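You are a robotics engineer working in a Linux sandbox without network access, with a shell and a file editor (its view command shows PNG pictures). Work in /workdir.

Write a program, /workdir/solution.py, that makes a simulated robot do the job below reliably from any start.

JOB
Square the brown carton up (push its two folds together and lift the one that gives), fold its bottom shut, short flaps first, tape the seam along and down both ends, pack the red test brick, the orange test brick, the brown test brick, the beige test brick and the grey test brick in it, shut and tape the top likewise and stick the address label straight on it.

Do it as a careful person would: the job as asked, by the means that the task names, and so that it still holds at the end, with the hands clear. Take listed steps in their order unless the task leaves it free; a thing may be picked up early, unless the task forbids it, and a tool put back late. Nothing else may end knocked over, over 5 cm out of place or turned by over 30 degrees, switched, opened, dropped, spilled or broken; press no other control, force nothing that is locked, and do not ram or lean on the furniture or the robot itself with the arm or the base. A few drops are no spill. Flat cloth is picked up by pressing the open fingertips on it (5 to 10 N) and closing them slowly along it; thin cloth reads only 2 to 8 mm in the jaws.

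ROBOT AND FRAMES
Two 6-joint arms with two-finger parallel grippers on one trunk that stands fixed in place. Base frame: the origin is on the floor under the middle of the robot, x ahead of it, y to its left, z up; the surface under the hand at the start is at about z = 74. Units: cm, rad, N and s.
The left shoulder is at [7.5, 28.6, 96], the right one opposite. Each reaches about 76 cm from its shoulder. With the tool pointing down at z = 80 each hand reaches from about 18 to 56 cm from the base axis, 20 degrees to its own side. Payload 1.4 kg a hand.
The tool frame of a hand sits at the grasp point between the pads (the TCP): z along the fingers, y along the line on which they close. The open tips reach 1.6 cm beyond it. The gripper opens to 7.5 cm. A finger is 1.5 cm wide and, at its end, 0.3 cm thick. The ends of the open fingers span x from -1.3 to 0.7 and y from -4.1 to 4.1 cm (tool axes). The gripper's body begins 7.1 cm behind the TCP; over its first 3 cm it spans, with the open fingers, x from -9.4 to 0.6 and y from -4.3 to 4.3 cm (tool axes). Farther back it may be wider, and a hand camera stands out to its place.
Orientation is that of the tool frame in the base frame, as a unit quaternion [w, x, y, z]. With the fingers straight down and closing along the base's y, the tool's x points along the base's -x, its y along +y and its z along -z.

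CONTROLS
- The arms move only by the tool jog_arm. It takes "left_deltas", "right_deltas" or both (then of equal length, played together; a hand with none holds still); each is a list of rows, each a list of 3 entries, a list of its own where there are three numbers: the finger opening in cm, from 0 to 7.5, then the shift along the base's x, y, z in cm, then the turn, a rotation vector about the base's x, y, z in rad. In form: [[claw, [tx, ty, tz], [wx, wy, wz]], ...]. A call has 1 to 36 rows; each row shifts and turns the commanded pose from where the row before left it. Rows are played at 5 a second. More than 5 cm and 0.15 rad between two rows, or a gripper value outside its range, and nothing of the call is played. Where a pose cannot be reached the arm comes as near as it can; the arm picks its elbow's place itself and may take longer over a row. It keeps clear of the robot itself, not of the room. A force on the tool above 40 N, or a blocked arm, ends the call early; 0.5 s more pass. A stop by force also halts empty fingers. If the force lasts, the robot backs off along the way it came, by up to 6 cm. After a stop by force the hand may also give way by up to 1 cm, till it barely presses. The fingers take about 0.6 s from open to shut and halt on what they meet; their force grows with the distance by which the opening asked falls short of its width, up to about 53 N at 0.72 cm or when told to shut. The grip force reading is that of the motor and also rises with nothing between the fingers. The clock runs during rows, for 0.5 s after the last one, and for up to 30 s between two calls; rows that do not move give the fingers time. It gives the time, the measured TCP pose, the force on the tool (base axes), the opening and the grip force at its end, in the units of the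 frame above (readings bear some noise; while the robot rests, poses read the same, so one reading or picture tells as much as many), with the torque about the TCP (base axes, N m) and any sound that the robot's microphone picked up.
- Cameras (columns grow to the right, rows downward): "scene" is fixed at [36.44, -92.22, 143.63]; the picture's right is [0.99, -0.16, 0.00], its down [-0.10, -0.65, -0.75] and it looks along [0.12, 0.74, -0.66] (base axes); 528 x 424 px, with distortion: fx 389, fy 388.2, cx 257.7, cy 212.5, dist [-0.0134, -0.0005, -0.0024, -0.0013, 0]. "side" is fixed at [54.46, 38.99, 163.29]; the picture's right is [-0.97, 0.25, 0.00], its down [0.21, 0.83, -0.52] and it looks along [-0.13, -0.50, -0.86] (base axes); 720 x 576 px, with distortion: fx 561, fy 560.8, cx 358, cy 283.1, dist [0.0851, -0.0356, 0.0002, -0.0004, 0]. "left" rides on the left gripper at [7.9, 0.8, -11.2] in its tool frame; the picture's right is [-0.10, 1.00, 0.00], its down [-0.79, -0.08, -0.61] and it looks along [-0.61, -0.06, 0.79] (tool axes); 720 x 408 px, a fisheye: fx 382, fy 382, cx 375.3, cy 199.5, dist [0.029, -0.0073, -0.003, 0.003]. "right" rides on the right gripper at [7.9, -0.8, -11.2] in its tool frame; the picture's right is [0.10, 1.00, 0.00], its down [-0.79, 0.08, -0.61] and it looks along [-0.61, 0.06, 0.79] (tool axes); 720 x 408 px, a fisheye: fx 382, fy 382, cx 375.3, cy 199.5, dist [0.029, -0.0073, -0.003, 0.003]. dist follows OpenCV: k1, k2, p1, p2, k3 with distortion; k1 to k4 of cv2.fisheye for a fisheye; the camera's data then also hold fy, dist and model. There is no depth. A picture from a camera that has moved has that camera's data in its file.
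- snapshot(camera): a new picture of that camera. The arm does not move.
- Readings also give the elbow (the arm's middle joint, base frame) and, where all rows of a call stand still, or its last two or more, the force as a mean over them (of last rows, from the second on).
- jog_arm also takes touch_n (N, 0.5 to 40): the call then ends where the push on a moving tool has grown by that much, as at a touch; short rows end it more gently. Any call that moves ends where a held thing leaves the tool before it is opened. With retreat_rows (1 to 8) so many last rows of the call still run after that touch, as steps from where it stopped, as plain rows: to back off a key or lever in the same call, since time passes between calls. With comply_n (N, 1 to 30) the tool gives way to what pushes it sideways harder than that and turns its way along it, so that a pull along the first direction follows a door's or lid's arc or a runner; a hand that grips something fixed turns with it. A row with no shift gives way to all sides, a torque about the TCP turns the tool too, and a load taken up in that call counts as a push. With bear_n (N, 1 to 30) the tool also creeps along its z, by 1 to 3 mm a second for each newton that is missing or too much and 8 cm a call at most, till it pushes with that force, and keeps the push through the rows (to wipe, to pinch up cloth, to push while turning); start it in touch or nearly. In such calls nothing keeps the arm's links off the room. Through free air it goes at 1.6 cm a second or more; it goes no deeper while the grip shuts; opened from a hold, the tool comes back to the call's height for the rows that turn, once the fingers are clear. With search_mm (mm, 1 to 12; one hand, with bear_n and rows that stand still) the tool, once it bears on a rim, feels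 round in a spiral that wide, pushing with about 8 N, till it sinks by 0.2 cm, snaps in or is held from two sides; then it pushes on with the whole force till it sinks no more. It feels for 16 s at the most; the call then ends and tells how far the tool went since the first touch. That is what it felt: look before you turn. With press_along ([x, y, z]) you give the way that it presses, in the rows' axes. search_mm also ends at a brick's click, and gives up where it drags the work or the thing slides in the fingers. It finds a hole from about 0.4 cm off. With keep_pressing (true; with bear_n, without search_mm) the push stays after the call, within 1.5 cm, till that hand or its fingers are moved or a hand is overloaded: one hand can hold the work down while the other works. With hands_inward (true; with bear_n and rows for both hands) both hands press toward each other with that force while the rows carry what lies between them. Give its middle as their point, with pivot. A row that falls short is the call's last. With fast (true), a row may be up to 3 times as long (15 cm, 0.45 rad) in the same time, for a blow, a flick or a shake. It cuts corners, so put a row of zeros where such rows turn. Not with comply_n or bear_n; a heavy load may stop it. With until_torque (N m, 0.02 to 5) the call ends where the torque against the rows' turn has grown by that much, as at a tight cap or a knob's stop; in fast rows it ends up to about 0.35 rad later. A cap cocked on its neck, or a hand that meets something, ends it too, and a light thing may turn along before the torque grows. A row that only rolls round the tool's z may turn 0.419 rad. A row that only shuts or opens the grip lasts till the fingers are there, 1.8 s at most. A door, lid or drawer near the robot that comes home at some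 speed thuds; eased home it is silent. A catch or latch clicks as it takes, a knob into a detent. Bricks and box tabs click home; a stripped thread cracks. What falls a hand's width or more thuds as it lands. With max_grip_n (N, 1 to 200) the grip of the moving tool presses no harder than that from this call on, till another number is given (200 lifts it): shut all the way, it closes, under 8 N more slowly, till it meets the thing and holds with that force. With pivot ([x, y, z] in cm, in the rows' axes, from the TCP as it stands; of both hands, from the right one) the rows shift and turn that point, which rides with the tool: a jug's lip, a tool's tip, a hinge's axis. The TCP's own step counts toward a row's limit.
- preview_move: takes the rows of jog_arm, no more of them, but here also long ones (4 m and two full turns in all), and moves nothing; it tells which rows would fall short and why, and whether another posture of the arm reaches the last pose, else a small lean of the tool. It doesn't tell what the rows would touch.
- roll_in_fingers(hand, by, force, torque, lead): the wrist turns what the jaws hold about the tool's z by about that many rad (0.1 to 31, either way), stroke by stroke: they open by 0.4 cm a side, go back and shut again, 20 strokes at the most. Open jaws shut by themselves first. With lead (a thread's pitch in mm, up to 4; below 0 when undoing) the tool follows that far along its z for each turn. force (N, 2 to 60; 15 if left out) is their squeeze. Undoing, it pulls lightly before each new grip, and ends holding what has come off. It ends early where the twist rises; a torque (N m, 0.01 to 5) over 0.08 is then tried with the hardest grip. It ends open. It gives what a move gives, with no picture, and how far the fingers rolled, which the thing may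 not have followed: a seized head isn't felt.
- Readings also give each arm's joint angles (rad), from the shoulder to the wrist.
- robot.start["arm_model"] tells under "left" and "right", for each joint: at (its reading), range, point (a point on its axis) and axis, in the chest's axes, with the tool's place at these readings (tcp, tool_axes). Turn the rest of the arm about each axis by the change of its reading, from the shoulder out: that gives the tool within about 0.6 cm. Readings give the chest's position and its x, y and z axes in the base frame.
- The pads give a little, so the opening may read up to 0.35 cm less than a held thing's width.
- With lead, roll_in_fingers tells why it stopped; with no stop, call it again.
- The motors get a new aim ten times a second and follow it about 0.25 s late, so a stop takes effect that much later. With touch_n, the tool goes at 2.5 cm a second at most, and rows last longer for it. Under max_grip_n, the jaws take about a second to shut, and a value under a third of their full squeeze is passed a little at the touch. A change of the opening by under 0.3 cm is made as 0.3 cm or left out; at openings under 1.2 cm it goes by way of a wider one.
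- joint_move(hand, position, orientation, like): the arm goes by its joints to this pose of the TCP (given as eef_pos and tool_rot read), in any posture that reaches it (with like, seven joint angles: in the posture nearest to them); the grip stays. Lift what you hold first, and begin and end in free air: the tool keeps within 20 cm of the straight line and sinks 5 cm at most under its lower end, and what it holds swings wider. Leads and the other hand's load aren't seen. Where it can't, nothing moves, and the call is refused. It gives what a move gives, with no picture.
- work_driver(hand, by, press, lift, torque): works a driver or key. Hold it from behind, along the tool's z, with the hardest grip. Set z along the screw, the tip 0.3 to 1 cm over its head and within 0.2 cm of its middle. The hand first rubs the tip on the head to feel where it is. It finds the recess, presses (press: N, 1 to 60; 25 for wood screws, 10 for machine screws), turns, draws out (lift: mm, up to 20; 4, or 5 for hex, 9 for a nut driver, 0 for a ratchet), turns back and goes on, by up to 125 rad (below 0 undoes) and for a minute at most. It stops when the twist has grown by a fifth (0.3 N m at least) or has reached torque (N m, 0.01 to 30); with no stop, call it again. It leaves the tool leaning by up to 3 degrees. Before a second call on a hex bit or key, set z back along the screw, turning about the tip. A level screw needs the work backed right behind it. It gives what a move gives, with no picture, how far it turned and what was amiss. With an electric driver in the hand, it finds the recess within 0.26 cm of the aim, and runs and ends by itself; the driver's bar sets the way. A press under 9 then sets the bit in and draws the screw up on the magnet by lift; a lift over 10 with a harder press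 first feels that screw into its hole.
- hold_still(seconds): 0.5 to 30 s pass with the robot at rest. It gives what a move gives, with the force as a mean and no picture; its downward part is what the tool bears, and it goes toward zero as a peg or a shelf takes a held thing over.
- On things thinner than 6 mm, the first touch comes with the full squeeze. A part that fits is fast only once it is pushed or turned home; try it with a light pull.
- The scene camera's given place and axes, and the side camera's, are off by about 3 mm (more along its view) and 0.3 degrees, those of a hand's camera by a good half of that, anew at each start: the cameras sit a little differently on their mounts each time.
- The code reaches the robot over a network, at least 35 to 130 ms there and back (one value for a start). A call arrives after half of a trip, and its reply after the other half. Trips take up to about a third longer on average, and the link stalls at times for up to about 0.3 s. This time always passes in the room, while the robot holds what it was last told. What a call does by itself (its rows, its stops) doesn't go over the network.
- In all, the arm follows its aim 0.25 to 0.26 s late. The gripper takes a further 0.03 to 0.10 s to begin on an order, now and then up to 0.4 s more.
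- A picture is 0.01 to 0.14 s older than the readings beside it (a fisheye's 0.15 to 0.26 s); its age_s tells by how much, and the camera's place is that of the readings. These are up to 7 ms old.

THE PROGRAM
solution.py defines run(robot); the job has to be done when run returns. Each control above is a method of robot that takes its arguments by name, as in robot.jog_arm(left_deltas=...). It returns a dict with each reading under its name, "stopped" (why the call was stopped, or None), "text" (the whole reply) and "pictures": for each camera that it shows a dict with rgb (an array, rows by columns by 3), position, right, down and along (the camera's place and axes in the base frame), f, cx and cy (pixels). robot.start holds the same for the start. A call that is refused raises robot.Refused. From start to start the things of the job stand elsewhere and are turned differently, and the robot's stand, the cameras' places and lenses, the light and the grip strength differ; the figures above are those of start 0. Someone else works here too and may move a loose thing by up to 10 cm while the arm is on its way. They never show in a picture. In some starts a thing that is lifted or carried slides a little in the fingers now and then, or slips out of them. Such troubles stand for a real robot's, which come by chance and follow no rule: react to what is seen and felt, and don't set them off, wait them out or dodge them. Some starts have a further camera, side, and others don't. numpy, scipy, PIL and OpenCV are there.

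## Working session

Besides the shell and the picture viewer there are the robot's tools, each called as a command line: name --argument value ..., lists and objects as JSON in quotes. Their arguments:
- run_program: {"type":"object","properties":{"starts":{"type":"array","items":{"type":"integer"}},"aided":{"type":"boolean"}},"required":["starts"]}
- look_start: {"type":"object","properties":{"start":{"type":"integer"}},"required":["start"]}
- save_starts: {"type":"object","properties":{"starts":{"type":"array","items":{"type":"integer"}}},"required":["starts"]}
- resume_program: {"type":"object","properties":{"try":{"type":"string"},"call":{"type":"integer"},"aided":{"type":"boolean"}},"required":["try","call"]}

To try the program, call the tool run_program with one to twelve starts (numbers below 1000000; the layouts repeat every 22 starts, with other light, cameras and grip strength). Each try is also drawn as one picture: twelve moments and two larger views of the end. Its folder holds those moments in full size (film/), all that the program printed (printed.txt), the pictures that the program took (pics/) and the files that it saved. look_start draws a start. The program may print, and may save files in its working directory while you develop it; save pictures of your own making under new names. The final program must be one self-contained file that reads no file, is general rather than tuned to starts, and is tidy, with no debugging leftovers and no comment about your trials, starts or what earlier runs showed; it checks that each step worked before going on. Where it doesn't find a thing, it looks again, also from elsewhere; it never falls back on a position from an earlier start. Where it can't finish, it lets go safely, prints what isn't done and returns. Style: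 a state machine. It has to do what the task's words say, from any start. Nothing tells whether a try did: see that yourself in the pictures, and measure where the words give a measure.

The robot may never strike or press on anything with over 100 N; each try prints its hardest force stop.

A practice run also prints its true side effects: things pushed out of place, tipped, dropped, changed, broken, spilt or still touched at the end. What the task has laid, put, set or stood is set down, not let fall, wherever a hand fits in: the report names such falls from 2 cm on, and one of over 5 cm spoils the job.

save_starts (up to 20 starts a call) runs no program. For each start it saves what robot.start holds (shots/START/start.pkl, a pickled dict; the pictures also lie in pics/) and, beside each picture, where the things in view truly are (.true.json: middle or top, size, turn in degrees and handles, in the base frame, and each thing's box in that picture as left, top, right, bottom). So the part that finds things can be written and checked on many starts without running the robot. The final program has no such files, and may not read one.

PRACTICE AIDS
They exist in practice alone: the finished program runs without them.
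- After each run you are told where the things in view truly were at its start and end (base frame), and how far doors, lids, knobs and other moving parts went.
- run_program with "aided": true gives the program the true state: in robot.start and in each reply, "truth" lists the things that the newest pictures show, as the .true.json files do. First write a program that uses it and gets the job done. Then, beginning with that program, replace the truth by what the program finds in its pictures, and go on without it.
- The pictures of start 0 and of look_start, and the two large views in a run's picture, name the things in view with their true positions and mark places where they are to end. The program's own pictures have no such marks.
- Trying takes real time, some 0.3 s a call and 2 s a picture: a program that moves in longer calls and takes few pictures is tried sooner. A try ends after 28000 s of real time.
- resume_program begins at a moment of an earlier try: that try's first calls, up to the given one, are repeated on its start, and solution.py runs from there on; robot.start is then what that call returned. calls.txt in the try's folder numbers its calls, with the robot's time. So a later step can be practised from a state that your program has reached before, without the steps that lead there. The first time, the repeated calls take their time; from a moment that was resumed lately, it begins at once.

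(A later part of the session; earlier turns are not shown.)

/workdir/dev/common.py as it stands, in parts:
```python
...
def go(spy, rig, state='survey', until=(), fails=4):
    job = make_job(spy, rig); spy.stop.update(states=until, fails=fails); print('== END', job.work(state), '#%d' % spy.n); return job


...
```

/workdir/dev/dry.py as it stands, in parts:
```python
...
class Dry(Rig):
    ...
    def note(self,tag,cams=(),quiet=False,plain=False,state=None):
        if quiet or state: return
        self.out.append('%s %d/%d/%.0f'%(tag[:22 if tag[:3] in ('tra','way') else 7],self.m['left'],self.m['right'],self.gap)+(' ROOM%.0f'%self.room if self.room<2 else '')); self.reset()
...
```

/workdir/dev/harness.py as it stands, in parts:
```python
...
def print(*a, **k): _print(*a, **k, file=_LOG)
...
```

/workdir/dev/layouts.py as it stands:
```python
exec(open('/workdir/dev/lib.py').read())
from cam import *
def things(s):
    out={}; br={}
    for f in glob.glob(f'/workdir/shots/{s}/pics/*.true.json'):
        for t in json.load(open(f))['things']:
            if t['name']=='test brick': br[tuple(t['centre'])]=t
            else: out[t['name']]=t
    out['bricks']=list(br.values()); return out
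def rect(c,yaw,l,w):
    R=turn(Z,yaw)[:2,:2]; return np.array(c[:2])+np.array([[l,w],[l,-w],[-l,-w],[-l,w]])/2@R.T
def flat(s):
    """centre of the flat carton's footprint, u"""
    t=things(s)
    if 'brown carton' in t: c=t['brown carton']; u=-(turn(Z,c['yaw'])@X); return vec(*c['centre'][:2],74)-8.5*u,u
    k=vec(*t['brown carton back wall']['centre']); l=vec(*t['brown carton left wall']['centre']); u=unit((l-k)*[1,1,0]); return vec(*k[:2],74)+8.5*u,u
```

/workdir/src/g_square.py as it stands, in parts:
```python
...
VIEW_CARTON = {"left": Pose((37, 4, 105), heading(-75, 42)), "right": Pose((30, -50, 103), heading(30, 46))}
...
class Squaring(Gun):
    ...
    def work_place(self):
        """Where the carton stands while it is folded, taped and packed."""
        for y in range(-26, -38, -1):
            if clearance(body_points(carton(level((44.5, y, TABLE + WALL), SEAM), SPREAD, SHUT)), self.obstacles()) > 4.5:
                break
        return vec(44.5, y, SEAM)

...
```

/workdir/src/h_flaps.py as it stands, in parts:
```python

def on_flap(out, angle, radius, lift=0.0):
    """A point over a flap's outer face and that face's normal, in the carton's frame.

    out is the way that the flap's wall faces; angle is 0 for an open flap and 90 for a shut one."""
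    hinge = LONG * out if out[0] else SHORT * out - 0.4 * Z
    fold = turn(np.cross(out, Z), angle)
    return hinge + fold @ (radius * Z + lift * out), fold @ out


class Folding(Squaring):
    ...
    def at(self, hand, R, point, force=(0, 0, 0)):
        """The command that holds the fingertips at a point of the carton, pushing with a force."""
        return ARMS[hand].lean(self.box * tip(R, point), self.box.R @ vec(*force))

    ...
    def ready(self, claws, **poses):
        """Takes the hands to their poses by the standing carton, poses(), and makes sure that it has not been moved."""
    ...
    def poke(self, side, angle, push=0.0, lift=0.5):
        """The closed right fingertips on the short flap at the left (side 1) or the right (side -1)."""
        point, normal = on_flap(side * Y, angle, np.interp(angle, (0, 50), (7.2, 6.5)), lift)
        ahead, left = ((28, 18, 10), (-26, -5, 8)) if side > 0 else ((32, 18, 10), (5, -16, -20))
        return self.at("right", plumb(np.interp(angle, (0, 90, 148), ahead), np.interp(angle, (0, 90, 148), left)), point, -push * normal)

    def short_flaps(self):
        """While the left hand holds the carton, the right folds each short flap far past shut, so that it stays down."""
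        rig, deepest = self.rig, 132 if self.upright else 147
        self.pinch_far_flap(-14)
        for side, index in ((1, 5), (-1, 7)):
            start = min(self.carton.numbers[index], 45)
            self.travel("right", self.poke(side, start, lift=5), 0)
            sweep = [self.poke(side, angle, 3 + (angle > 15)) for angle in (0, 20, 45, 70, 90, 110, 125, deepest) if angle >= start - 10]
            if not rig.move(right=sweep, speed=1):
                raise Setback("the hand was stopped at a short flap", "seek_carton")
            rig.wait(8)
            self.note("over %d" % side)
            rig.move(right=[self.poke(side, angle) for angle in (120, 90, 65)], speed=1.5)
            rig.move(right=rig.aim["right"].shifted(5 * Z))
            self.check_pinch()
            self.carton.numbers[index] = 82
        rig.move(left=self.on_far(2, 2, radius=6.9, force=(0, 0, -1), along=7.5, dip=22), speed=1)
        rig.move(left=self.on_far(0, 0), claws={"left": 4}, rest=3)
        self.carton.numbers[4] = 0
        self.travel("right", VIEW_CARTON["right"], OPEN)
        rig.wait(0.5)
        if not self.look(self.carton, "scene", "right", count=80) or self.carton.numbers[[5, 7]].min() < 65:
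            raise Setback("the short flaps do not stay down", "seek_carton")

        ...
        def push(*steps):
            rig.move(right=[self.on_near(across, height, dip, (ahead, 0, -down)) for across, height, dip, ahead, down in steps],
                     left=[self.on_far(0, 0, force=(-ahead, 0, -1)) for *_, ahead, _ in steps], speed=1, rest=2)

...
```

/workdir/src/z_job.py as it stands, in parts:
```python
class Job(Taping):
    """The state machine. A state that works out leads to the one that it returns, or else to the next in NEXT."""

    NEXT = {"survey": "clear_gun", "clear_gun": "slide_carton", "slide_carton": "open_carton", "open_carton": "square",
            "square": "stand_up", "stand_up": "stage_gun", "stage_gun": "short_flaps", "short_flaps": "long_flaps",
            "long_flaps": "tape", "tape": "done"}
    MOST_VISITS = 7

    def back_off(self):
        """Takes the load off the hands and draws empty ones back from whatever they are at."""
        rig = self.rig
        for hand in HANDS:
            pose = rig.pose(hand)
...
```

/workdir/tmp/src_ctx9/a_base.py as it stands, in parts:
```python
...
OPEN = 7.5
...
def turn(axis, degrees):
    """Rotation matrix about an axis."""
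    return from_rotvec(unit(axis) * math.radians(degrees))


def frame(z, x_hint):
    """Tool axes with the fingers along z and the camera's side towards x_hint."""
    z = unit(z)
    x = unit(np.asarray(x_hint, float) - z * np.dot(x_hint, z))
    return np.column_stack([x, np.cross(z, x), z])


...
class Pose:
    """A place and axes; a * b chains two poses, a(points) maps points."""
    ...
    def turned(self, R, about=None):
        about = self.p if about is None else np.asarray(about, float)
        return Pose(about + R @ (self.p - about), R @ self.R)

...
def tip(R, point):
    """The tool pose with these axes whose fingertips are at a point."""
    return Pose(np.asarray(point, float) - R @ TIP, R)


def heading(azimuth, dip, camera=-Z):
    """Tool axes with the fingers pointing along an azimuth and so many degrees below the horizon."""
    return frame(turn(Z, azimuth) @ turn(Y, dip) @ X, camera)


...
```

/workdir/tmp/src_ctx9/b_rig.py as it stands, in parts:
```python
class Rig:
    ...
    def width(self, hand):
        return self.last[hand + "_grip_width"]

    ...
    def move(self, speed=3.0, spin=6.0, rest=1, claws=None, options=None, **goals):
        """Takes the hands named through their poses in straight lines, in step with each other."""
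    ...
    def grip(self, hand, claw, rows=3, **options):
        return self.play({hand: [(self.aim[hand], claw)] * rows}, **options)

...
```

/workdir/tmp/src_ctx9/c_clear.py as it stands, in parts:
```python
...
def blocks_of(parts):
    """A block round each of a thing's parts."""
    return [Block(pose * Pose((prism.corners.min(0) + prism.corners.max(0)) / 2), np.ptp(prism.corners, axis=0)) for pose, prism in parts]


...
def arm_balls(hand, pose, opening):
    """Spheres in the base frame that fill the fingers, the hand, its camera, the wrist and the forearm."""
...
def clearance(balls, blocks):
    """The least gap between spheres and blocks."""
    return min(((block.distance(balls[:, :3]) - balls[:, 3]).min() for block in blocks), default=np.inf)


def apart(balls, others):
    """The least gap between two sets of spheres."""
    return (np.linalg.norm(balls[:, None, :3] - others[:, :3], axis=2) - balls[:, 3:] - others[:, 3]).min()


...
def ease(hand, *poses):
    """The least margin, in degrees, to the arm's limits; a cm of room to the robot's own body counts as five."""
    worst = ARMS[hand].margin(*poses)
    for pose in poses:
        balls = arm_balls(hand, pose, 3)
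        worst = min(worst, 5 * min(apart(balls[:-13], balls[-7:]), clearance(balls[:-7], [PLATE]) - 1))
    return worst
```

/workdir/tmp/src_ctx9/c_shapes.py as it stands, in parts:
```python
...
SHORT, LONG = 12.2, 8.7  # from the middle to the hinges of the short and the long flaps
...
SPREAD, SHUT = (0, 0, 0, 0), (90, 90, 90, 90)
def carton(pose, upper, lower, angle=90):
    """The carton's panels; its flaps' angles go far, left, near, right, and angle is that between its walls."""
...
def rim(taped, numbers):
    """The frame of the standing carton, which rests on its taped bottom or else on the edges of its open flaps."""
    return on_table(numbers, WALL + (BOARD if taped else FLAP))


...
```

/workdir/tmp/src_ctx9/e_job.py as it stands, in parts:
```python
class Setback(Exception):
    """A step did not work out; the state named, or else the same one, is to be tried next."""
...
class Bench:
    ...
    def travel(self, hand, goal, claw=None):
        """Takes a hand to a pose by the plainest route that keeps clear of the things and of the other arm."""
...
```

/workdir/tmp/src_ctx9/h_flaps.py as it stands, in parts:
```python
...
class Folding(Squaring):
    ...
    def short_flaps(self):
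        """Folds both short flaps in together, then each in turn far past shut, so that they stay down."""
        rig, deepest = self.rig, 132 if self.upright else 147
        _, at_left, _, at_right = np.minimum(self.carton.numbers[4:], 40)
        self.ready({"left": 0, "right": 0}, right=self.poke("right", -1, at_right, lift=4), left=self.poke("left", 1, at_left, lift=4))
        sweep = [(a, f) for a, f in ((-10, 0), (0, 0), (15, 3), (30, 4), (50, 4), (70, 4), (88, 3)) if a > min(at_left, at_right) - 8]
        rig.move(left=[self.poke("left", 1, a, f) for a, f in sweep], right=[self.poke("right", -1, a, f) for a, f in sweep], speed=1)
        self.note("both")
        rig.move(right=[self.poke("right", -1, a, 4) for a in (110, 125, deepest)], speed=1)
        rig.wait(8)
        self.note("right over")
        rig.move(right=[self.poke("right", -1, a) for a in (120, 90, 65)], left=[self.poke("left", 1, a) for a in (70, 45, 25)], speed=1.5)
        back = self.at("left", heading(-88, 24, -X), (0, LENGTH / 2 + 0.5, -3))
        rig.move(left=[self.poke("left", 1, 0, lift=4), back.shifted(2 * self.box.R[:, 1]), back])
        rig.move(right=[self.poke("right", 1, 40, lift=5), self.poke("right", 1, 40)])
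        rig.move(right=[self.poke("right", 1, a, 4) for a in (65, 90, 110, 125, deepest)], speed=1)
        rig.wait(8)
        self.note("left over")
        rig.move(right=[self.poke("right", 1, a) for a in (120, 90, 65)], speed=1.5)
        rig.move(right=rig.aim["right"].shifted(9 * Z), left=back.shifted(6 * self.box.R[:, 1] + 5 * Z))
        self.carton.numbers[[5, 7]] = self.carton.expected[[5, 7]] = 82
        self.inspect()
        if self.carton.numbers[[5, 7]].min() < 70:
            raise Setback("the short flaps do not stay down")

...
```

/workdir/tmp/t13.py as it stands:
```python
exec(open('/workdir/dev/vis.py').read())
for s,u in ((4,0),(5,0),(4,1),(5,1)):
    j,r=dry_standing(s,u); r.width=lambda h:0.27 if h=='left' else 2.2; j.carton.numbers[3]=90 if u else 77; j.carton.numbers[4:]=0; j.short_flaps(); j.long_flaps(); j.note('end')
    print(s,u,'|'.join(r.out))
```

run_program --starts '[132,126,112,129]' --aided true

```text
start 132: the program ran to its end; ended at 521 s after 210 calls; force stops 0; side effects: carton back bottom is still touched; picture: runs/063_start132/film.png
truly, at the start (base frame, cm): brown carton middle [46.6, -28.2, 74.2], turned -61.0 degrees; test brick middle [32.8, -7.7, 75.6], turned -122.0 degrees; brown carton inside top [42.7, -30.3, 82.8], turned -61.0 degrees; test brick middle [44.5, -3.2, 75.6], turned -171.0 degrees; test brick middle [46.0, 20.8, 75.6], turned 151.0 degrees; test brick middle [36.4, 11.6, 75.6], turned -100.0 degrees; test brick middle [45.9, 7.2, 75.6], turned -55.0 degrees; address label middle [58.7, -6.2, 81.5], turned -91.0 degrees; brown carton left bottom flap middle [37.0, -29.4, 74.9], turned to 0.0 degrees (shut 90.0, open 0.0); brown carton left wall middle [44.9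, -25.1, 74.9], turned to 2.0 degrees (shut 90.0, open 0.0); brown carton front bottom flap middle [38.3, -32.7, 74.2], turned to 0.0 degrees (shut 90.0, open 0.0); brown carton left top flap middle [52.8, -20.8, 74.9], turned to 0.0 degrees (shut 90.0, open 0.0); brown carton front top flap middle [54.8, -23.7, 74.2], turned to 0.0 degrees (shut 90.0, open 0.0); brown carton back bottom flap middle [46.5, -47.6, 75.2], turned to 0.0 degrees (shut 90.0, open 0.0); brown carton back wall middle [54.7, -43.1, 75.2], turned to 178.0 degrees (shut 90.0, open 0.0); label feeder middle [61.3, -6.2, 77.7], turned -91.0 degrees
truly, at the end (base frame, cm): brown carton middle [34.0, -20.3, 87.6], turned -54.0 degrees; test brick middle [31.8, -1.6, 75.6], turned -177.0 degrees; brown carton inside top [41.0, -15.1, 92.1], turned -54.0 degrees; test brick middle [43.3, 0.4, 75.6], turned 180.0 degrees; test brick middle [46.0, 20.8, 75.6], turned 151.0 degrees; test brick middle [36.4, 11.6, 75.6], turned -100.0 degrees; test brick middle [45.8, 7.3, 75.6], turned -54.0 degrees; address label middle [58.7, -6.2, 81.5], turned -91.0 degrees; brown carton back bottom flap middle [46.9, -14.2, 95.6], turned to 46.6 degrees (shut 90.0, open 0.0); brown carton front bottom flap middle [36.7, -18.3, 95.4], turned to 52.1 degrees (shut 90.0, open 0.0); brown carton left bottom flap middle [32.9, -3.3, 94.7], turned to -55.3 degrees (shut 90.0, open 0.0); brown carton left wall middle [34.5, -6.5, 87.6], turned to 80.7 degrees (shut 90.0, open 0.0); brown carton back wall middle [49.4, -12.3, 87.6], turned to 99.3 degrees (shut 90.0, open 0.0); brown carton right bottom flap middle [49.2, -26.6, 96.6], turned to -7.6 degrees (shut 90.0, open 0.0); brown carton left top flap middle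 [34.5, -6.6, 78.6], turned to 1.2 degrees (shut 90.0, open 0.0); brown carton right wall middle [48.9, -26.1, 87.6], turned to 80.7 degrees (shut 90.0, open 0.0)
truly, parts that move: brown carton left bottom flap turns from 90 (shut) to 0 (open) degrees: 0 at the start, -98.9 to 4.7 on the way, -55.3 at the end; brown carton left wall turns from 90 (shut) to 0 (open) degrees: 2 at the start, 2 to 135 on the way, 80.7 at the end; brown carton front bottom flap turns from 90 (shut) to 0 (open) degrees: 0 at the start, 0 to 90.5 on the way, 52.1 at the end; brown carton left top flap turns from 90 (shut) to 0 (open) degrees: 0 at the start, -12.2 to 2.2 on the way, 1.2 at the end; brown carton front top flap turns from 90 (shut) to 0 (open) degrees: 0 at the start, -3.3 to 4.3 on the way, 2.8 at the end; brown carton back bottom flap turns from 90 (shut) to 0 (open) degrees: 0 at the start, -12.1 to 70 on the way, 46.6 at the end; brown carton back wall turns from 90 (shut) to 0 (open) degrees: 178 at the start, 45 to 178 on the way, 99.3 at the end; brown carton right bottom flap turns from 90 (shut) to 0 (open) degrees: -0 at the start, -19.5 to 2.7 on the way, -7.6 at the end

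start 126: the program ran to its end; ended at 399 s after 169 calls; force stops 0; side effects: carton left bottom is still touched; carton front bottom is still touched; picture: runs/063_start126/film.png
truly, at the start (base frame, cm): brown carton middle [45.1, -23.4, 74.2], turned -77.0 degrees; test brick middle [37.1, 27.7, 75.6], turned -15.0 degrees; brown carton inside top [40.7, -24.4, 82.8], turned -77.0 degrees; test brick middle [40.3, 5.7, 75.6], turned -17.0 degrees; test brick middle [28.6, -3.7, 75.6], turned 31.0 degrees; test brick middle [34.7, 14.3, 75.6], turned -9.0 degrees; test brick middle [47.9, 17.0, 75.6], turned -171.0 degrees; address label middle [54.4, 1.0, 81.5], turned -111.0 degrees; brown carton left bottom flap middle [35.5, -22.0, 74.9], turned to 0.0 degrees (shut 90.0, open 0.0); brown carton front bottom flap middle [36.0, -25.5, 74.2], turned to 0.0 degrees (shut 90.0, open 0.0); brown carton left wall middle [44.3, -19.9, 74.9], turned to 2.0 degrees (shut 90.0, open 0.0); brown carton left top flap middle [53.0, -17.9, 74.9], turned to 0.0 degrees (shut 90.0, open 0.0); brown carton front top flap middle [54.2, -21.2, 74.2], turned to 0.0 degrees (shut 90.0, open 0.0); label feeder middle [56.8, 0.0, 77.7], turned -111.0 degrees; brown carton back bottom flap middle [39.9, -42.1, 75.2], turned to 0.0 degrees (shut 90.0, open 0.0); brown carton back wall middle [49.0, -39.9, 75.2], turned to 178.0 degrees (shut 90.0, open 0.0)
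truly, at the end (base frame, cm): brown carton middle [57.6, -22.8, 89.4], turned -33.0 degrees; test brick middle [37.1, 27.7, 75.6], turned -15.0 degrees; brown carton inside top [62.6, -15.0, 92.3], turned -33.0 degrees; test brick middle [40.3, 5.7, 75.6], turned -17.0 degrees; test brick middle [28.6, -3.7, 75.6], turned 31.0 degrees; test brick middle [34.7, 14.3, 75.6], turned -9.0 degrees; test brick middle [47.9, 17.0, 75.6], turned -171.0 degrees; address label middle [54.4, 1.0, 81.5], turned -111.0 degrees; brown carton left bottom flap middle [46.9, -6.6, 97.2], turned to -0.1 degrees (shut 90.0, open 0.0); brown carton left wall middle [46.0, -7.9, 88.3], turned to 131.9 degrees (shut 90.0, open 0.0); brown carton back bottom flap middle [55.9, -4.4, 96.3], turned to -1.6 degrees (shut 90.0, open 0.0); brown carton back wall middle [55.0, -5.9, 87.1], turned to 48.1 degrees (shut 90.0, open 0.0); brown carton left top flap middle [44.8, -9.2, 79.5], turned to -4.7 degrees (shut 90.0, open 0.0); brown carton front bottom flap middle [58.5, -21.3, 98.6], turned to 1.8 degrees (shut 90.0, open 0.0); brown carton back top flap middle [53.7, -7.9, 78.1], turned to 9.7 degrees (shut 90.0, open 0.0); label feeder middle [56.8, 0.0, 77.7], turned -111.0 degrees
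truly, parts that move: brown carton left bottom flap turns from 90 (shut) to 0 (open) degrees: 0 at the start, -7.5 to 1.1 on the way, -0.1 at the end; brown carton front bottom flap turns from 90 (shut) to 0 (open) degrees: 0 at the start, 0 to 14 on the way, 1.8 at the end; brown carton left wall turns from 90 (shut) to 0 (open) degrees: 2 at the start, 2 to 135 on the way, 131.9 at the end; brown carton left top flap turns from 90 (shut) to 0 (open) degrees: 0 at the start, -11.6 to 0 on the way, -4.7 at the end; brown carton front top flap turns from 90 (shut) to 0 (open) degrees: 0 at the start, -2.5 to 2.3 on the way, 1.4 at the end; brown carton back bottom flap turns from 90 (shut) to 0 (open) degrees: 0 at the start, -18.6 to 16.6 on the way, -1.6 at the end; brown carton back wall turns from 90 (shut) to 0 (open) degrees: 178 at the start, 45 to 178 on the way, 48.1 at the end; brown carton right bottom flap turns from 90 (shut) to 0 (open) degrees: -0 at the start, -2.3 to 5.3 on the way, -1.1 at the end

start 112: the program ran to its end; ended at 413 s after 164 calls; force stops 0; side effects: none; picture: runs/063_start112/film.png
truly, at the start (base frame, cm): brown carton middle [39.5, -18.5, 74.2], turned -87.0 degrees; test brick middle [43.3, 2.9, 75.6], turned 3.0 degrees; brown carton inside top [35.0, -18.7, 82.8], turned -87.0 degrees; test brick middle [38.9, 29.4, 75.6], turned -157.0 degrees; test brick middle [34.8, 11.8, 75.6], turned 168.0 degrees; test brick middle [41.8, 20.4, 75.6], turned -12.0 degrees; test brick middle [48.8, 12.8, 75.6], turned -180.0 degrees; address label middle [60.8, 5.7, 81.5], turned -71.0 degrees; brown carton left bottom flap middle [30.3, -15.5, 74.9], turned to 0.0 degrees (shut 90.0, open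 0.0); brown carton front bottom flap middle [30.1, -19.0, 74.2], turned to 0.0 degrees (shut 90.0, open 0.0); brown carton left wall middle [39.3, -15.0, 74.9], turned to 2.0 degrees (shut 90.0, open 0.0); brown carton left top flap middle [48.3, -14.4, 74.9], turned to 0.0 degrees (shut 90.0, open 0.0); brown carton front top flap middle [48.9, -17.9, 74.2], turned to 0.0 degrees (shut 90.0, open 0.0); label feeder middle [63.2, 6.5, 77.7], turned -71.0 degrees; brown carton back bottom flap middle [31.1, -36.0, 75.2], turned to 0.0 degrees (shut 90.0, open 0.0); brown carton back wall middle [40.5, -35.4, 75.2], turned to 178.0 degrees (shut 90.0, open 0.0)
truly, at the end (base frame, cm): brown carton middle [35.6, -16.0, 87.6], turned -63.0 degrees; test brick middle [43.3, 2.9, 75.6], turned 3.0 degrees; brown carton inside top [43.4, -12.0, 92.1], turned -63.0 degrees; test brick middle [38.9, 29.4, 75.6], turned -157.0 degrees; test brick middle [34.8, 11.8, 75.6], turned 168.0 degrees; test brick middle [41.8, 20.4, 75.6], turned -12.0 degrees; test brick middle [48.8, 12.8, 75.6], turned -180.0 degrees; address label middle [60.8, 5.7, 81.5], turned -71.0 degrees; brown carton left bottom flap middle [38.7, -3.9, 96.6], turned to 0.6 degrees (shut 90.0, open 0.0); brown carton back bottom flap middle [52.8, -13.4, 97.0], turned to 0.2 degrees (shut 90.0, open 0.0); brown carton front bottom flap middle [35.7, -16.0, 97.0], turned to 0.8 degrees (shut 90.0, open 0.0); brown carton left wall middle [38.7, -3.9, 87.6], turned to 70.8 degrees (shut 90.0, open 0.0); brown carton back wall middle [52.8, -13.4, 87.6], turned to 109.2 degrees (shut 90.0, open 0.0); brown carton right bottom flap middle [49.7, -25.5, 96.6], turned to 1.4 degrees (shut 90.0, open 0.0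); brown carton right wall middle [49.7, -25.6, 87.6], turned to 70.8 degrees (shut 90.0, open 0.0); brown carton left top flap middle [38.7, -3.8, 78.6], turned to -1.3 degrees (shut 90.0, open 0.0)
truly, parts that move: brown carton left bottom flap turns from 90 (shut) to 0 (open) degrees: 0 at the start, -1.4 to 8.2 on the way, 0.6 at the end; brown carton front bottom flap turns from 90 (shut) to 0 (open) degrees: 0 at the start, -0.7 to 4.6 on the way, 0.8 at the end; brown carton left wall turns from 90 (shut) to 0 (open) degrees: 2 at the start, 2 to 135 on the way, 70.8 at the end; brown carton left top flap turns from 90 (shut) to 0 (open) degrees: 0 at the start, -11.8 to 0 on the way, -1.3 at the end; brown carton front top flap turns from 90 (shut) to 0 (open) degrees: 0 at the start, 0 to 2 on the way, 2 at the end; brown carton back bottom flap turns from 90 (shut) to 0 (open) degrees: 0 at the start, -19.6 to 16.4 on the way, 0.2 at the end; brown carton back wall turns from 90 (shut) to 0 (open) degrees: 178 at the start, 45 to 178 on the way, 109.2 at the end; brown carton right bottom flap turns from 90 (shut) to 0 (open) degrees: -0 at the start, -1.6 to 5 on the way, 1.4 at the end

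start 129: the program ran to its end; ended at 404 s after 168 calls; force stops 0; side effects: none; picture: runs/063_start129/film.png
truly, at the start (base frame, cm): brown carton middle [52.3, -23.2, 74.2], turned -95.0 degrees; test brick middle [42.8, -0.4, 75.6], turned -4.0 degrees; brown carton inside top [47.8, -22.9, 82.8], turned -95.0 degrees; test brick middle [51.2, 7.9, 75.6], turned 32.0 degrees; test brick middle [52.5, -2.6, 75.6], turned 93.0 degrees; test brick middle [42.9, 23.7, 75.6], turned -92.0 degrees; test brick middle [55.6, 21.6, 75.6], turned -159.0 degrees; address label middle [66.7, -1.0, 81.5], turned -80.0 degrees; brown carton left bottom flap middle [43.6, -19.0, 74.9], turned to 0.0 degrees (shut 90.0, open 0.0); brown carton front bottom flap middle [42.9, -22.4, 74.2], turned to 0.0 degrees (shut 90.0, open 0.0); brown carton left wall middle [52.6, -19.7, 74.9], turned to 2.0 degrees (shut 90.0, open 0.0); brown carton back bottom flap middle [41.4, -39.3, 75.2], turned to 0.0 degrees (shut 90.0, open 0.0); brown carton right bottom flap middle [41.5, -42.9, 74.5], turned to -0.0 degrees (shut 90.0, open 0.0); brown carton back wall middle [50.8, -40.2, 75.2], turned to 178.0 degrees (shut 90.0, open 0.0); brown carton left top flap middle [61.5, -20.5, 74.9], turned to 0.0 degrees (shut 90.0, open 0.0); brown carton front top flap middle [61.6, -24.1, 74.2], turned to 0.0 degrees (shut 90.0, open 0.0)
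truly, at the end (base frame, cm): brown carton middle [53.1, -28.6, 87.6], turned -18.0 degrees; test brick middle [42.8, -0.4, 75.6], turned -4.0 degrees; brown carton inside top [55.8, -20.3, 92.1], turned -18.0 degrees; test brick middle [51.2, 7.9, 75.6], turned 32.0 degrees; test brick middle [52.5, -2.6, 75.6], turned 93.0 degrees; test brick middle [42.9, 23.7, 75.6], turned -92.0 degrees; test brick middle [55.6, 21.6, 75.6], turned -159.0 degrees; address label middle [66.7, -1.0, 81.5], turned -80.0 degrees; brown carton left bottom flap middle [42.3, -16.1, 96.6], turned to -1.5 degrees (shut 90.0, open 0.0); brown carton back bottom flap middle [54.9, -11.4, 97.0], turned to 1.3 degrees (shut 90.0, open 0.0); brown carton left wall middle [42.4, -16.2, 87.6], turned to 102.4 degrees (shut 90.0, open 0.0); brown carton back wall middle [54.9, -11.3, 87.6], turned to 77.6 degrees (shut 90.0, open 0.0); brown carton front bottom flap middle [53.1, -28.5, 97.0], turned to 0.6 degrees (shut 90.0, open 0.0); brown carton right bottom flap middle [65.7, -23.7, 96.6], turned to -1.4 degrees (shut 90.0, open 0.0); brown carton left top flap middle [42.3, -16.2, 78.6], turned to -1.4 degrees (shut 90.0, open 0.0); brown carton back top flap middle [54.7, -11.9, 78.2], turned to 7.7 degrees (shut 90.0, open 0.0)
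truly, parts that move: brown carton left bottom flap turns from 90 (shut) to 0 (open) degrees: 0 at the start, -8.9 to 3.4 on the way, -1.5 at the end; brown carton front bottom flap turns from 90 (shut) to 0 (open) degrees: 0 at the start, 0 to 5.8 on the way, 0.6 at the end; brown carton left wall turns from 90 (shut) to 0 (open) degrees: 2 at the start, 2 to 135 on the way, 102.4 at the end; brown carton back bottom flap turns from 90 (shut) to 0 (open) degrees: 0 at the start, -10.8 to 16 on the way, 1.3 at the end; brown carton right bottom flap turns from 90 (shut) to 0 (open) degrees: -0 at the start, -2.4 to 2.6 on the way, -1.4 at the end; brown carton back wall turns from 90 (shut) to 0 (open) degrees: 178 at the start, 45 to 178 on the way, 77.6 at the end; brown carton left top flap turns from 90 (shut) to 0 (open) degrees: 0 at the start, -12.2 to 0 on the way, -1.4 at the end; brown carton front top flap turns from 90 (shut) to 0 (open) degrees: 0 at the start, -5.2 to 2 on the way, -1.3 at the end
```

```bash
cd /workdir; for s in 132 129; do echo "#### $s"; dev/ol 063_start$s 150 short_flaps | grep -v "^#.*jog.*w[0-9.]*$" | head -22; done; for s in 126 112; do echo "#### $s"; dev/ol 063_start$s 150 short_flaps | head -8; done; grep -h "^==\|closer\|rest\|inspected" runs/063_start132/log.txt | cut -c1-120 | head -14
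```

```text
#### 132
== short_flaps t231 from #104 real 383
   look [(108, 'scene'), (109, 'right'), (110, 'left')] (False,) True 280/304 [ 45.  -25.5  29.4  83.    1.1  -0.8   1.3  -0.5] moved [0.  0.2 0.3]
   TRUE #112 pinched 0.28 lw 82; carton [36.8, -28.9, 87.6] yaw -61.0 tilt 90
   TRUE #117 over 1 kbf -8; ktf 20; fbf 3; ltf -12; lw 135; carton [54.5, -36.7, 87.6] yaw -53.0 tilt 92
   TRUE #123 over -1 kbf -7; ktf 8; rtf -3; carton [38.1, -20.0, 88.5] yaw -57.0 tilt 94
   look [(130, 'scene'), (131, 'right')] (False,) True 118/193 [ 43.5 -16.7  31.5  92.7  11.5  82.    2.   82. ] moved [-1.9  9.8  2.2]
== long_flaps t316 from #131 real 544
   TRUE #136 follow [ 44.3 -16.6  34. ] kbf 3; fbf 44; lbf -12; lw 74; carton [37.1, -19.7, 88.3] yaw -54.0 tilt 92
   TRUE #137 follow [ 45.3 -16.   36.1] fbf 65; ftf -3; lbf -16; lw 79; carton [37.8, -20.2, 87.6] yaw -54.0 tilt 91
#138 t336 jog l p[ 45.2  -6.4 103. ] F[-0.  0. -0.] w0.00 stopped in row 14 (left hand): the held thing left the tool; the commanded pose is now the m
   TRUE #138 far 72 kbf 3; fbf 73; lbf -5; lw 86; carton [38.3, -21.4, 87.6] yaw -54.0 tilt 91
   TRUE #140 opened kbf 3; fbf 74; ftf 4; lbf -8; lw 86; carton [37.9, -22.3, 87.6] yaw -50.0 tilt 90
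   TRUE #146 pressed kbf 3; fbf 77; lbf -7; lw 87; carton [38.3, -22.4, 87.6] yaw -50.0 tilt 90
   look [(149, 'scene'), (150, 'left'), (151, 'right')] (False,) True 183/207 [ 45.5 -16.5  40.2  85.9   5.4  -7.9  90.   90. ] moved [ 0.1 -0.5  4.1]
long_flaps: the long flaps are not shut
== seek_carton t367 from #155 real 661
   look [(159, 'scene'), (160, 'left'), (161, 'right')] tube_shape False 62/212 [ 45.5 -16.5  40.2   2. ] moved [0. 0. 0.]
   look [(159, 'scene'), (160, 'left'), (161, 'right')] tube_shape False 51/279 [ 45.5 -16.5  40.2  40. ] moved [0. 0. 0.]
   look [(159, 'scene'), (160, 'left'), (161, 'right')] tube_shape False 78/303 [ 45.5 -16.5  40.2  85. ] moved [0. 0. 0.]
   look [(159, 'scene'), (160, 'left'), (161, 'right')] (False,) True 272/288 [ 45.1 -16.2  39.8  82.7   1.9  -6.8  44.   -1.1] moved [-0.4  0.4 -0.3]
   look [(159, 'scene'), (160, 'left'), (161, 'right')] (False,) True 276/326 [ 45.1 -16.1  39.5  82.8   1.9  -7.   -5.2  -1.2] moved [-0.4  0.4 -0.6]
== stage_gun t372 from #161 real 683
#### 129
== short_flaps t222 from #104 real 388
   look [(109, 'scene'), (110, 'right'), (111, 'left')] (False,) True 285/320 [ 44.9 -25.4  30.8  82.6   3.7   2.5   0.3  -4. ] moved [0.1 0.1 0.1]
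   TRUE #113 pinched 0.26 kbf 5; lw 81; carton [37.2, -29.2, 87.6] yaw -59.0 tilt 90
   TRUE #118 over 1 kbf -10; ktf 18; fbf 6; lbf 3; ltf -11; lw 135; carton [53.7, -37.3, 87.5] yaw -54.0 tilt 91
   TRUE #123 over -1 kbf -7; ktf 6; carton [38.2, -19.2, 88.5] yaw -57.0 tilt 94
   look [(130, 'scene'), (131, 'right')] (False,) True 125/224 [ 46.  -22.9  96.4  97.8  -1.4  82.   -0.1  -1.6] moved [ 0.7  3.5 65.6]
short_flaps: the short flaps do not stay down
== seek_carton t303 from #133 real 537
   look [(137, 'scene'), (138, 'left'), (139, 'right')] tube_shape False 84/362 [ 46.  -22.9  96.4   2. ] moved [0. 0. 0.]
   look [(137, 'scene'), (138, 'left'), (139, 'right')] tube_shape False 75/394 [ 46.  -22.9  96.4  40. ] moved [0. 0. 0.]
   look [(137, 'scene'), (138, 'left'), (139, 'right')] tube_shape False 81/366 [ 46.  -22.9  96.4  85. ] moved [0. 0. 0.]
   look [(137, 'scene'), (138, 'left'), (139, 'right')] (False,) True 336/375 [ 44.5 -19.2  36.3  72.2   0.5   2.9   0.5   0.7] moved [ -1.5   3.7 -60
   look [(137, 'scene'), (138, 'left'), (139, 'right')] (False,) True 345/395 [ 44.5 -19.   35.6  72.2  -0.8   3.    0.3 108.1] moved [ -1.5   3.9 -60
== stage_gun t308 from #139 real 565
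== short_flaps t308 from #139 real 565
   look [(144, 'scene'), (145, 'right'), (146, 'left')] (False,) True 270/306 [ 44.5 -19.3  36.4  72.1   0.8   3.5   0.7 108.1] moved [ 0.  -0.3  0.7]
   TRUE #148 pinched 0.26 kbf 3; ktf 7; lw 74; carton [36.4, -23.2, 87.8] yaw -54.0 tilt 91
   TRUE #153 over 1 kbf -8; ktf 20; ltf -12; lw 135; carton [55.0, -31.6, 87.6] yaw -47.0 tilt 92
   TRUE #158 over -1 kbf -8; fbf 6; ftf -5; lw 135; carton [55.9, -31.4, 87.6] yaw -45.0 tilt 92
   look [(165, 'scene'), (166, 'right')] (False,) True 176/294 [ 54.7 -19.8  70.8  96.2   6.2  14.1   0.2  83.4] moved [ 9.3  2.1 34.4]
short_flaps: the short flaps do not stay down
== END seek_carton #168
#### 126
== short_flaps t220 from #100 real 380
   look [(104, 'scene'), (105, 'right'), (106, 'left')] (False,) True 247/266 [ 45.2 -24.6  27.7  74.3   2.7   2.1   2.4  -2.6] moved [ 0.  -0.2  0.5]
   TRUE #108 pinched 0.26 kbf 4; lw 74; carton [36.4, -26.8, 87.7] yaw -62.0 tilt 90
   TRUE #112 over 1 kbf -8; ktf 19; fbf 3; ltf -12; lw 135; carton [55.1, -36.9, 87.6] yaw -54.0 tilt 92
   TRUE #117 over -1 kbf -8; lw 52; carton [38.6, -19.8, 88.2] yaw -59.0 tilt 93
   look [(124, 'scene'), (125, 'right')] (False,) True 114/165 [ 44.9 -17.5  31.7  90.2  11.1  82.    4.   82. ] moved [-0.8  9.4  4. ]
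== long_flaps t296 from #125 real 527
   TRUE #130 follow [ 46.9 -16.8  36.1] kbf 4; fbf 11; lbf -4; lw 64; carton [38.5, -15.9, 87.7] yaw -51.0 tilt 91
#### 112
== short_flaps t210 from #99 real 360
   look [(103, 'scene'), (104, 'right'), (105, 'left')] (False,) True 335/371 [ 45.1 -24.6  25.2  77.9   2.9   3.6   0.5  -2.5] moved [-0.2  0.  -0. ]
   TRUE #107 pinched 0.25 kbf 3; lw 76; carton [36.3, -26.8, 87.7] yaw -65.0 tilt 90
   TRUE #111 over 1 kbf -12; ktf 18; lbf 8; ltf -11; lw 135; carton [52.4, -37.7, 87.4] yaw -60.0 tilt 90
   TRUE #117 over -1 kbf -8; ktf 7; rtf -3; carton [38.9, -17.9, 88.2] yaw -63.0 tilt 93
   look [(124, 'scene'), (125, 'right')] (False,) True 132/239 [ 46.3 -22.8  91.3  90.5  -1.7  82.    0.5   8.5] moved [ 0.9  3.6 66.1]
short_flaps: the short flaps do not stay down
== seek_carton t298 from #127 real 527
== survey t0 from #0 real 0
== clear_gun t27 from #20 real 82
== slide_carton t70 from #34 real 137
== open_carton t87 from #42 real 162
   TRUE #54 closer 3.8 lw 40; carton [41.4, -30.5, 74.2] yaw -59.0 tilt 0
== square t128 from #57 real 217
   TRUE #74 rest [ 40.77 -27.81  29.33  83.09] lw 83; carton [40.4, -28.2, 74.2] yaw -60.0 tilt 0
== stand_up t168 from #74 real 280
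   TRUE #90 inspected lw 83; carton [36.8, -29.3, 87.6] yaw -60.0 tilt 90
== stage_gun t205 from #90 real 341
== short_flaps t231 from #104 real 383
== long_flaps t316 from #131 real 544
== seek_carton t367 from #155 real 661
== stage_gun t372 from #161 real 683
```

```bash
cd /workdir && cat > tmp/t23.py <<'E'
exec(open('/workdir/dev/vis.py').read())
for y in (-26,-32):
  box=rim(False,(44.5,y,28)); out=[]
  for cam in (-1,1):
    for skew in (-10,0,10,20,30):
      for v in (-4,-2,0,2):
        res=[]
        for a in (0,25,40,52):
            R=turn(-X,a)@turn(Y,-skew)@frame(-Z,cam*X); p=box*tip(R,on_flap(-Y,a,5.0)[0]+v*X)
            parts=carton(box,(3,0,3,a),SPREAD); bl=blocks_of([parts[i] for i in (1,4,7)])
            res.append((ease('right',p),clearance(arm_balls('right',p,0),bl)))
            if a==0: res.append((ease('right',p*Pose(-6*Z)),9))
        L=[box*tip(heading(-88,24,-X),on_flap(Y,b,6.5,.5)[0]) for b in (0,50)]
        gap=min(apart(arm_balls('left',l,0),arm_balls('right',p,0)) for l in L)
        r=np.array(res); out.append((min(r[:,0].min()/5,r[:,1].min(),gap-3),cam,skew,v,r[:,0].round(),r[:,1].round(1),round(gap,1)))
  for o in sorted(out,key=lambda o:-o[0])[:6]: print(y,*o[1:])
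E
python3 tmp/t23.py
```

```text
-26 -1 20 -2 [18.  5. 46. 61. 49.] [3.6 9.  3.1 1.9 1. ] 4.1
-26 -1 20 0 [17.  2. 44. 60. 48.] [4.7 9.  4.  2.7 0.6] 4.3
-26 -1 30 0 [31. 19. 57. 58. 48.] [4.3 9.  3.1 2.1 0.2] 4.0
-26 -1 30 -2 [32. 19. 58. 53. 43.] [2.6 9.  1.7 0.1 0.1] 4.0
-26 -1 20 -4 [20.  6. 47. 60. 49.] [ 1.8  9.   1.2 -0.1 -0.2] 4.1
-26 -1 30 2 [30. 18. 56. 62. 52.] [ 3.4  9.   2.8  1.6 -0.4] 4.3
-32 -1 30 0 [25. 13. 57. 57. 45.] [4.3 9.  3.1 2.1 0.2] 4.0
-32 -1 30 -2 [26. 13. 58. 53. 41.] [2.6 9.  1.7 0.1 0.1] 4.0
-32 -1 20 -4 [15. -0. 48. 58. 46.] [ 1.8  9.   1.2 -0.1 -0.2] 4.1
-32 -1 30 2 [24. 12. 57. 61. 49.] [ 3.4  9.   2.8  1.6 -0.4] 4.3
-32 -1 20 -2 [13. -2. 47. 62. 50.] [3.6 9.  3.1 1.9 1. ] 4.1
-32 1 30 -4 [-2.  3. -3. -1.  3.] [-0.9  9.  -1.  -1.3 -1.3] 6.0
```

```bash
cd /workdir && cp tmp/src_ctx9/h_flaps.py src/h_flaps.py && python3 - <<'E'
s=open('src/h_flaps.py').read()
s=s.replace('''    def short_flaps(self):
''','''    def by_right_flap(self, angle, radius=5.0, down=0.0):
        """The right hand with the right short flap between its fingers."""
        R = turn(-X, angle) @ turn(Y, -25) @ frame(-Z, -X)
        pose = self.at("right", R, on_flap(-Y, angle, radius)[0], (0, 0, -down))
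        return pose.turned(turn(Z, self.carton.numbers[3] - 90), self.box(-SHORT * Y))

    def crease_flaps(self):
        """The open tube shears away from a push. So the right hand pinches its short flap, slides the carton to the work
        place and bends that flap in, which wedges the walls square; then the left hand bends the other one as far."""
        rig = self.rig
        self.ready({"left": OPEN, "right": 5}, left=VIEW_CARTON["left"], right=self.by_right_flap(min(self.carton.numbers[7], CREASE), 11))
        _, at_left, _, at_right = np.minimum(self.carton.numbers[4:], CREASE)
        rig.move(right=[self.by_right_flap(at_right, radius) for radius in (10, 5)], speed=1.2)
        rig.grip("right", 0)
        self.note("pinched %.2f" % rig.width("right"))
        if rig.width("right") < 0.12:
            raise Setback("the short flap is not in the fingers", "seek_carton")
        self.carton.numbers[:4] = *self.work_place(), 90
        rig.move(right=self.by_right_flap(at_right, down=0.3), speed=1, spin=3)
        rig.move(right=[self.by_right_flap(angle, down=1.5) for angle in np.linspace(at_right, CREASE + 3, 5)], speed=1, spin=4, rest=2)
        self.note("rolled")
        self.travel("left", self.poke("left", 1, at_left, lift=4.5), 0)
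        rig.move(left=[self.poke("left", 1, angle, 3.5) for angle in np.linspace(at_left, CREASE, 4)], speed=1, rest=4)
        self.note("creased")
        rig.move(left=self.poke("left", 1, 24, lift=4), right=[self.by_right_flap(angle, down=0.5) for angle in (34, 24)], speed=1.2, spin=4)
        rig.grip("right", 4)
        rig.move(right=self.by_right_flap(24, 11), speed=2)
        self.carton.numbers[[5, 7]] = 24

    def short_flaps(self):
''',1)
s=s.replace('''

def on_flap(''','''

CREASE = 45


def on_flap(''',1)
open('src/h_flaps.py','w').write(s)
z=open('src/z_job.py').read().replace('"stage_gun": "short_flaps",','"stage_gun": "crease_flaps", "crease_flaps": "short_flaps",\n           '); open('src/z_job.py','w').write(z)
E
sed -i 's/j.short_flaps();/u or j.crease_flaps(); j.short_flaps();/; s/r.width=lambda h:0.27 if h==.left. else 2.2/r.width=lambda h:0.27/' tmp/t13.py; python3 tmp/t13.py
dev/x <<'E'
def experiment(spy, rig): go(spy, rig, fails=2)
E
```

```text
4 0 pinched 43/10/32|rolled 99/23/21|creased 34/99/6|both 34/15/7|right o 99/44/5|left ov 33/30/3|inspect 35/5/4|pinched 49/13/19|follow  62/33/12|follow  64/46/12|far 72 31/99/9|opened 34/99/8|pressed 52/99/5|end 99/9/11
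5 0 pinched 43/6/34|rolled 99/18/26|creased 32/99/6|both 32/14/7|right o 99/44/5|left ov 32/35/3|inspect 32/6/4|pinched 49/12/19|follow  57/23/11|follow  57/40/12|far 72 39/99/9|opened 43/99/8|pressed 3/99/5|end 99/6/11
4 1 both 34/10/7|right o 99/59/5|left ov 33/30/3|inspect 35/9/5|pinched 49/14/19|follow  62/44/12|follow  64/40/12|far 72 18/99/9|opened 21/99/8|pressed 54/99/5|end 99/9/11
5 1 both 32/10/8|right o 99/62/6|left ov 32/41/3|inspect 32/9/4|pinched 49/14/19|follow  67/43/12|follow  67/45/12|far 72 28/99/9|opened 31/99/8|pressed 28/99/5|end 99/9/11
built e61
```

```bash
cd /workdir && sed -i 's/back = self.at("left", heading(-88, 24, -X)/back = self.at("left", heading(-88, 14, -X)/' src/h_flaps.py && python3 tmp/t13.py | grep -o "left ov[^|]*" ; dev/x <<'E'
def experiment(spy, rig): go(spy, rig, fails=2)
E
```

```text
left ov 28/30/3
left ov 30/35/3
left ov 13/30/3
left ov 21/41/3
built e62
```

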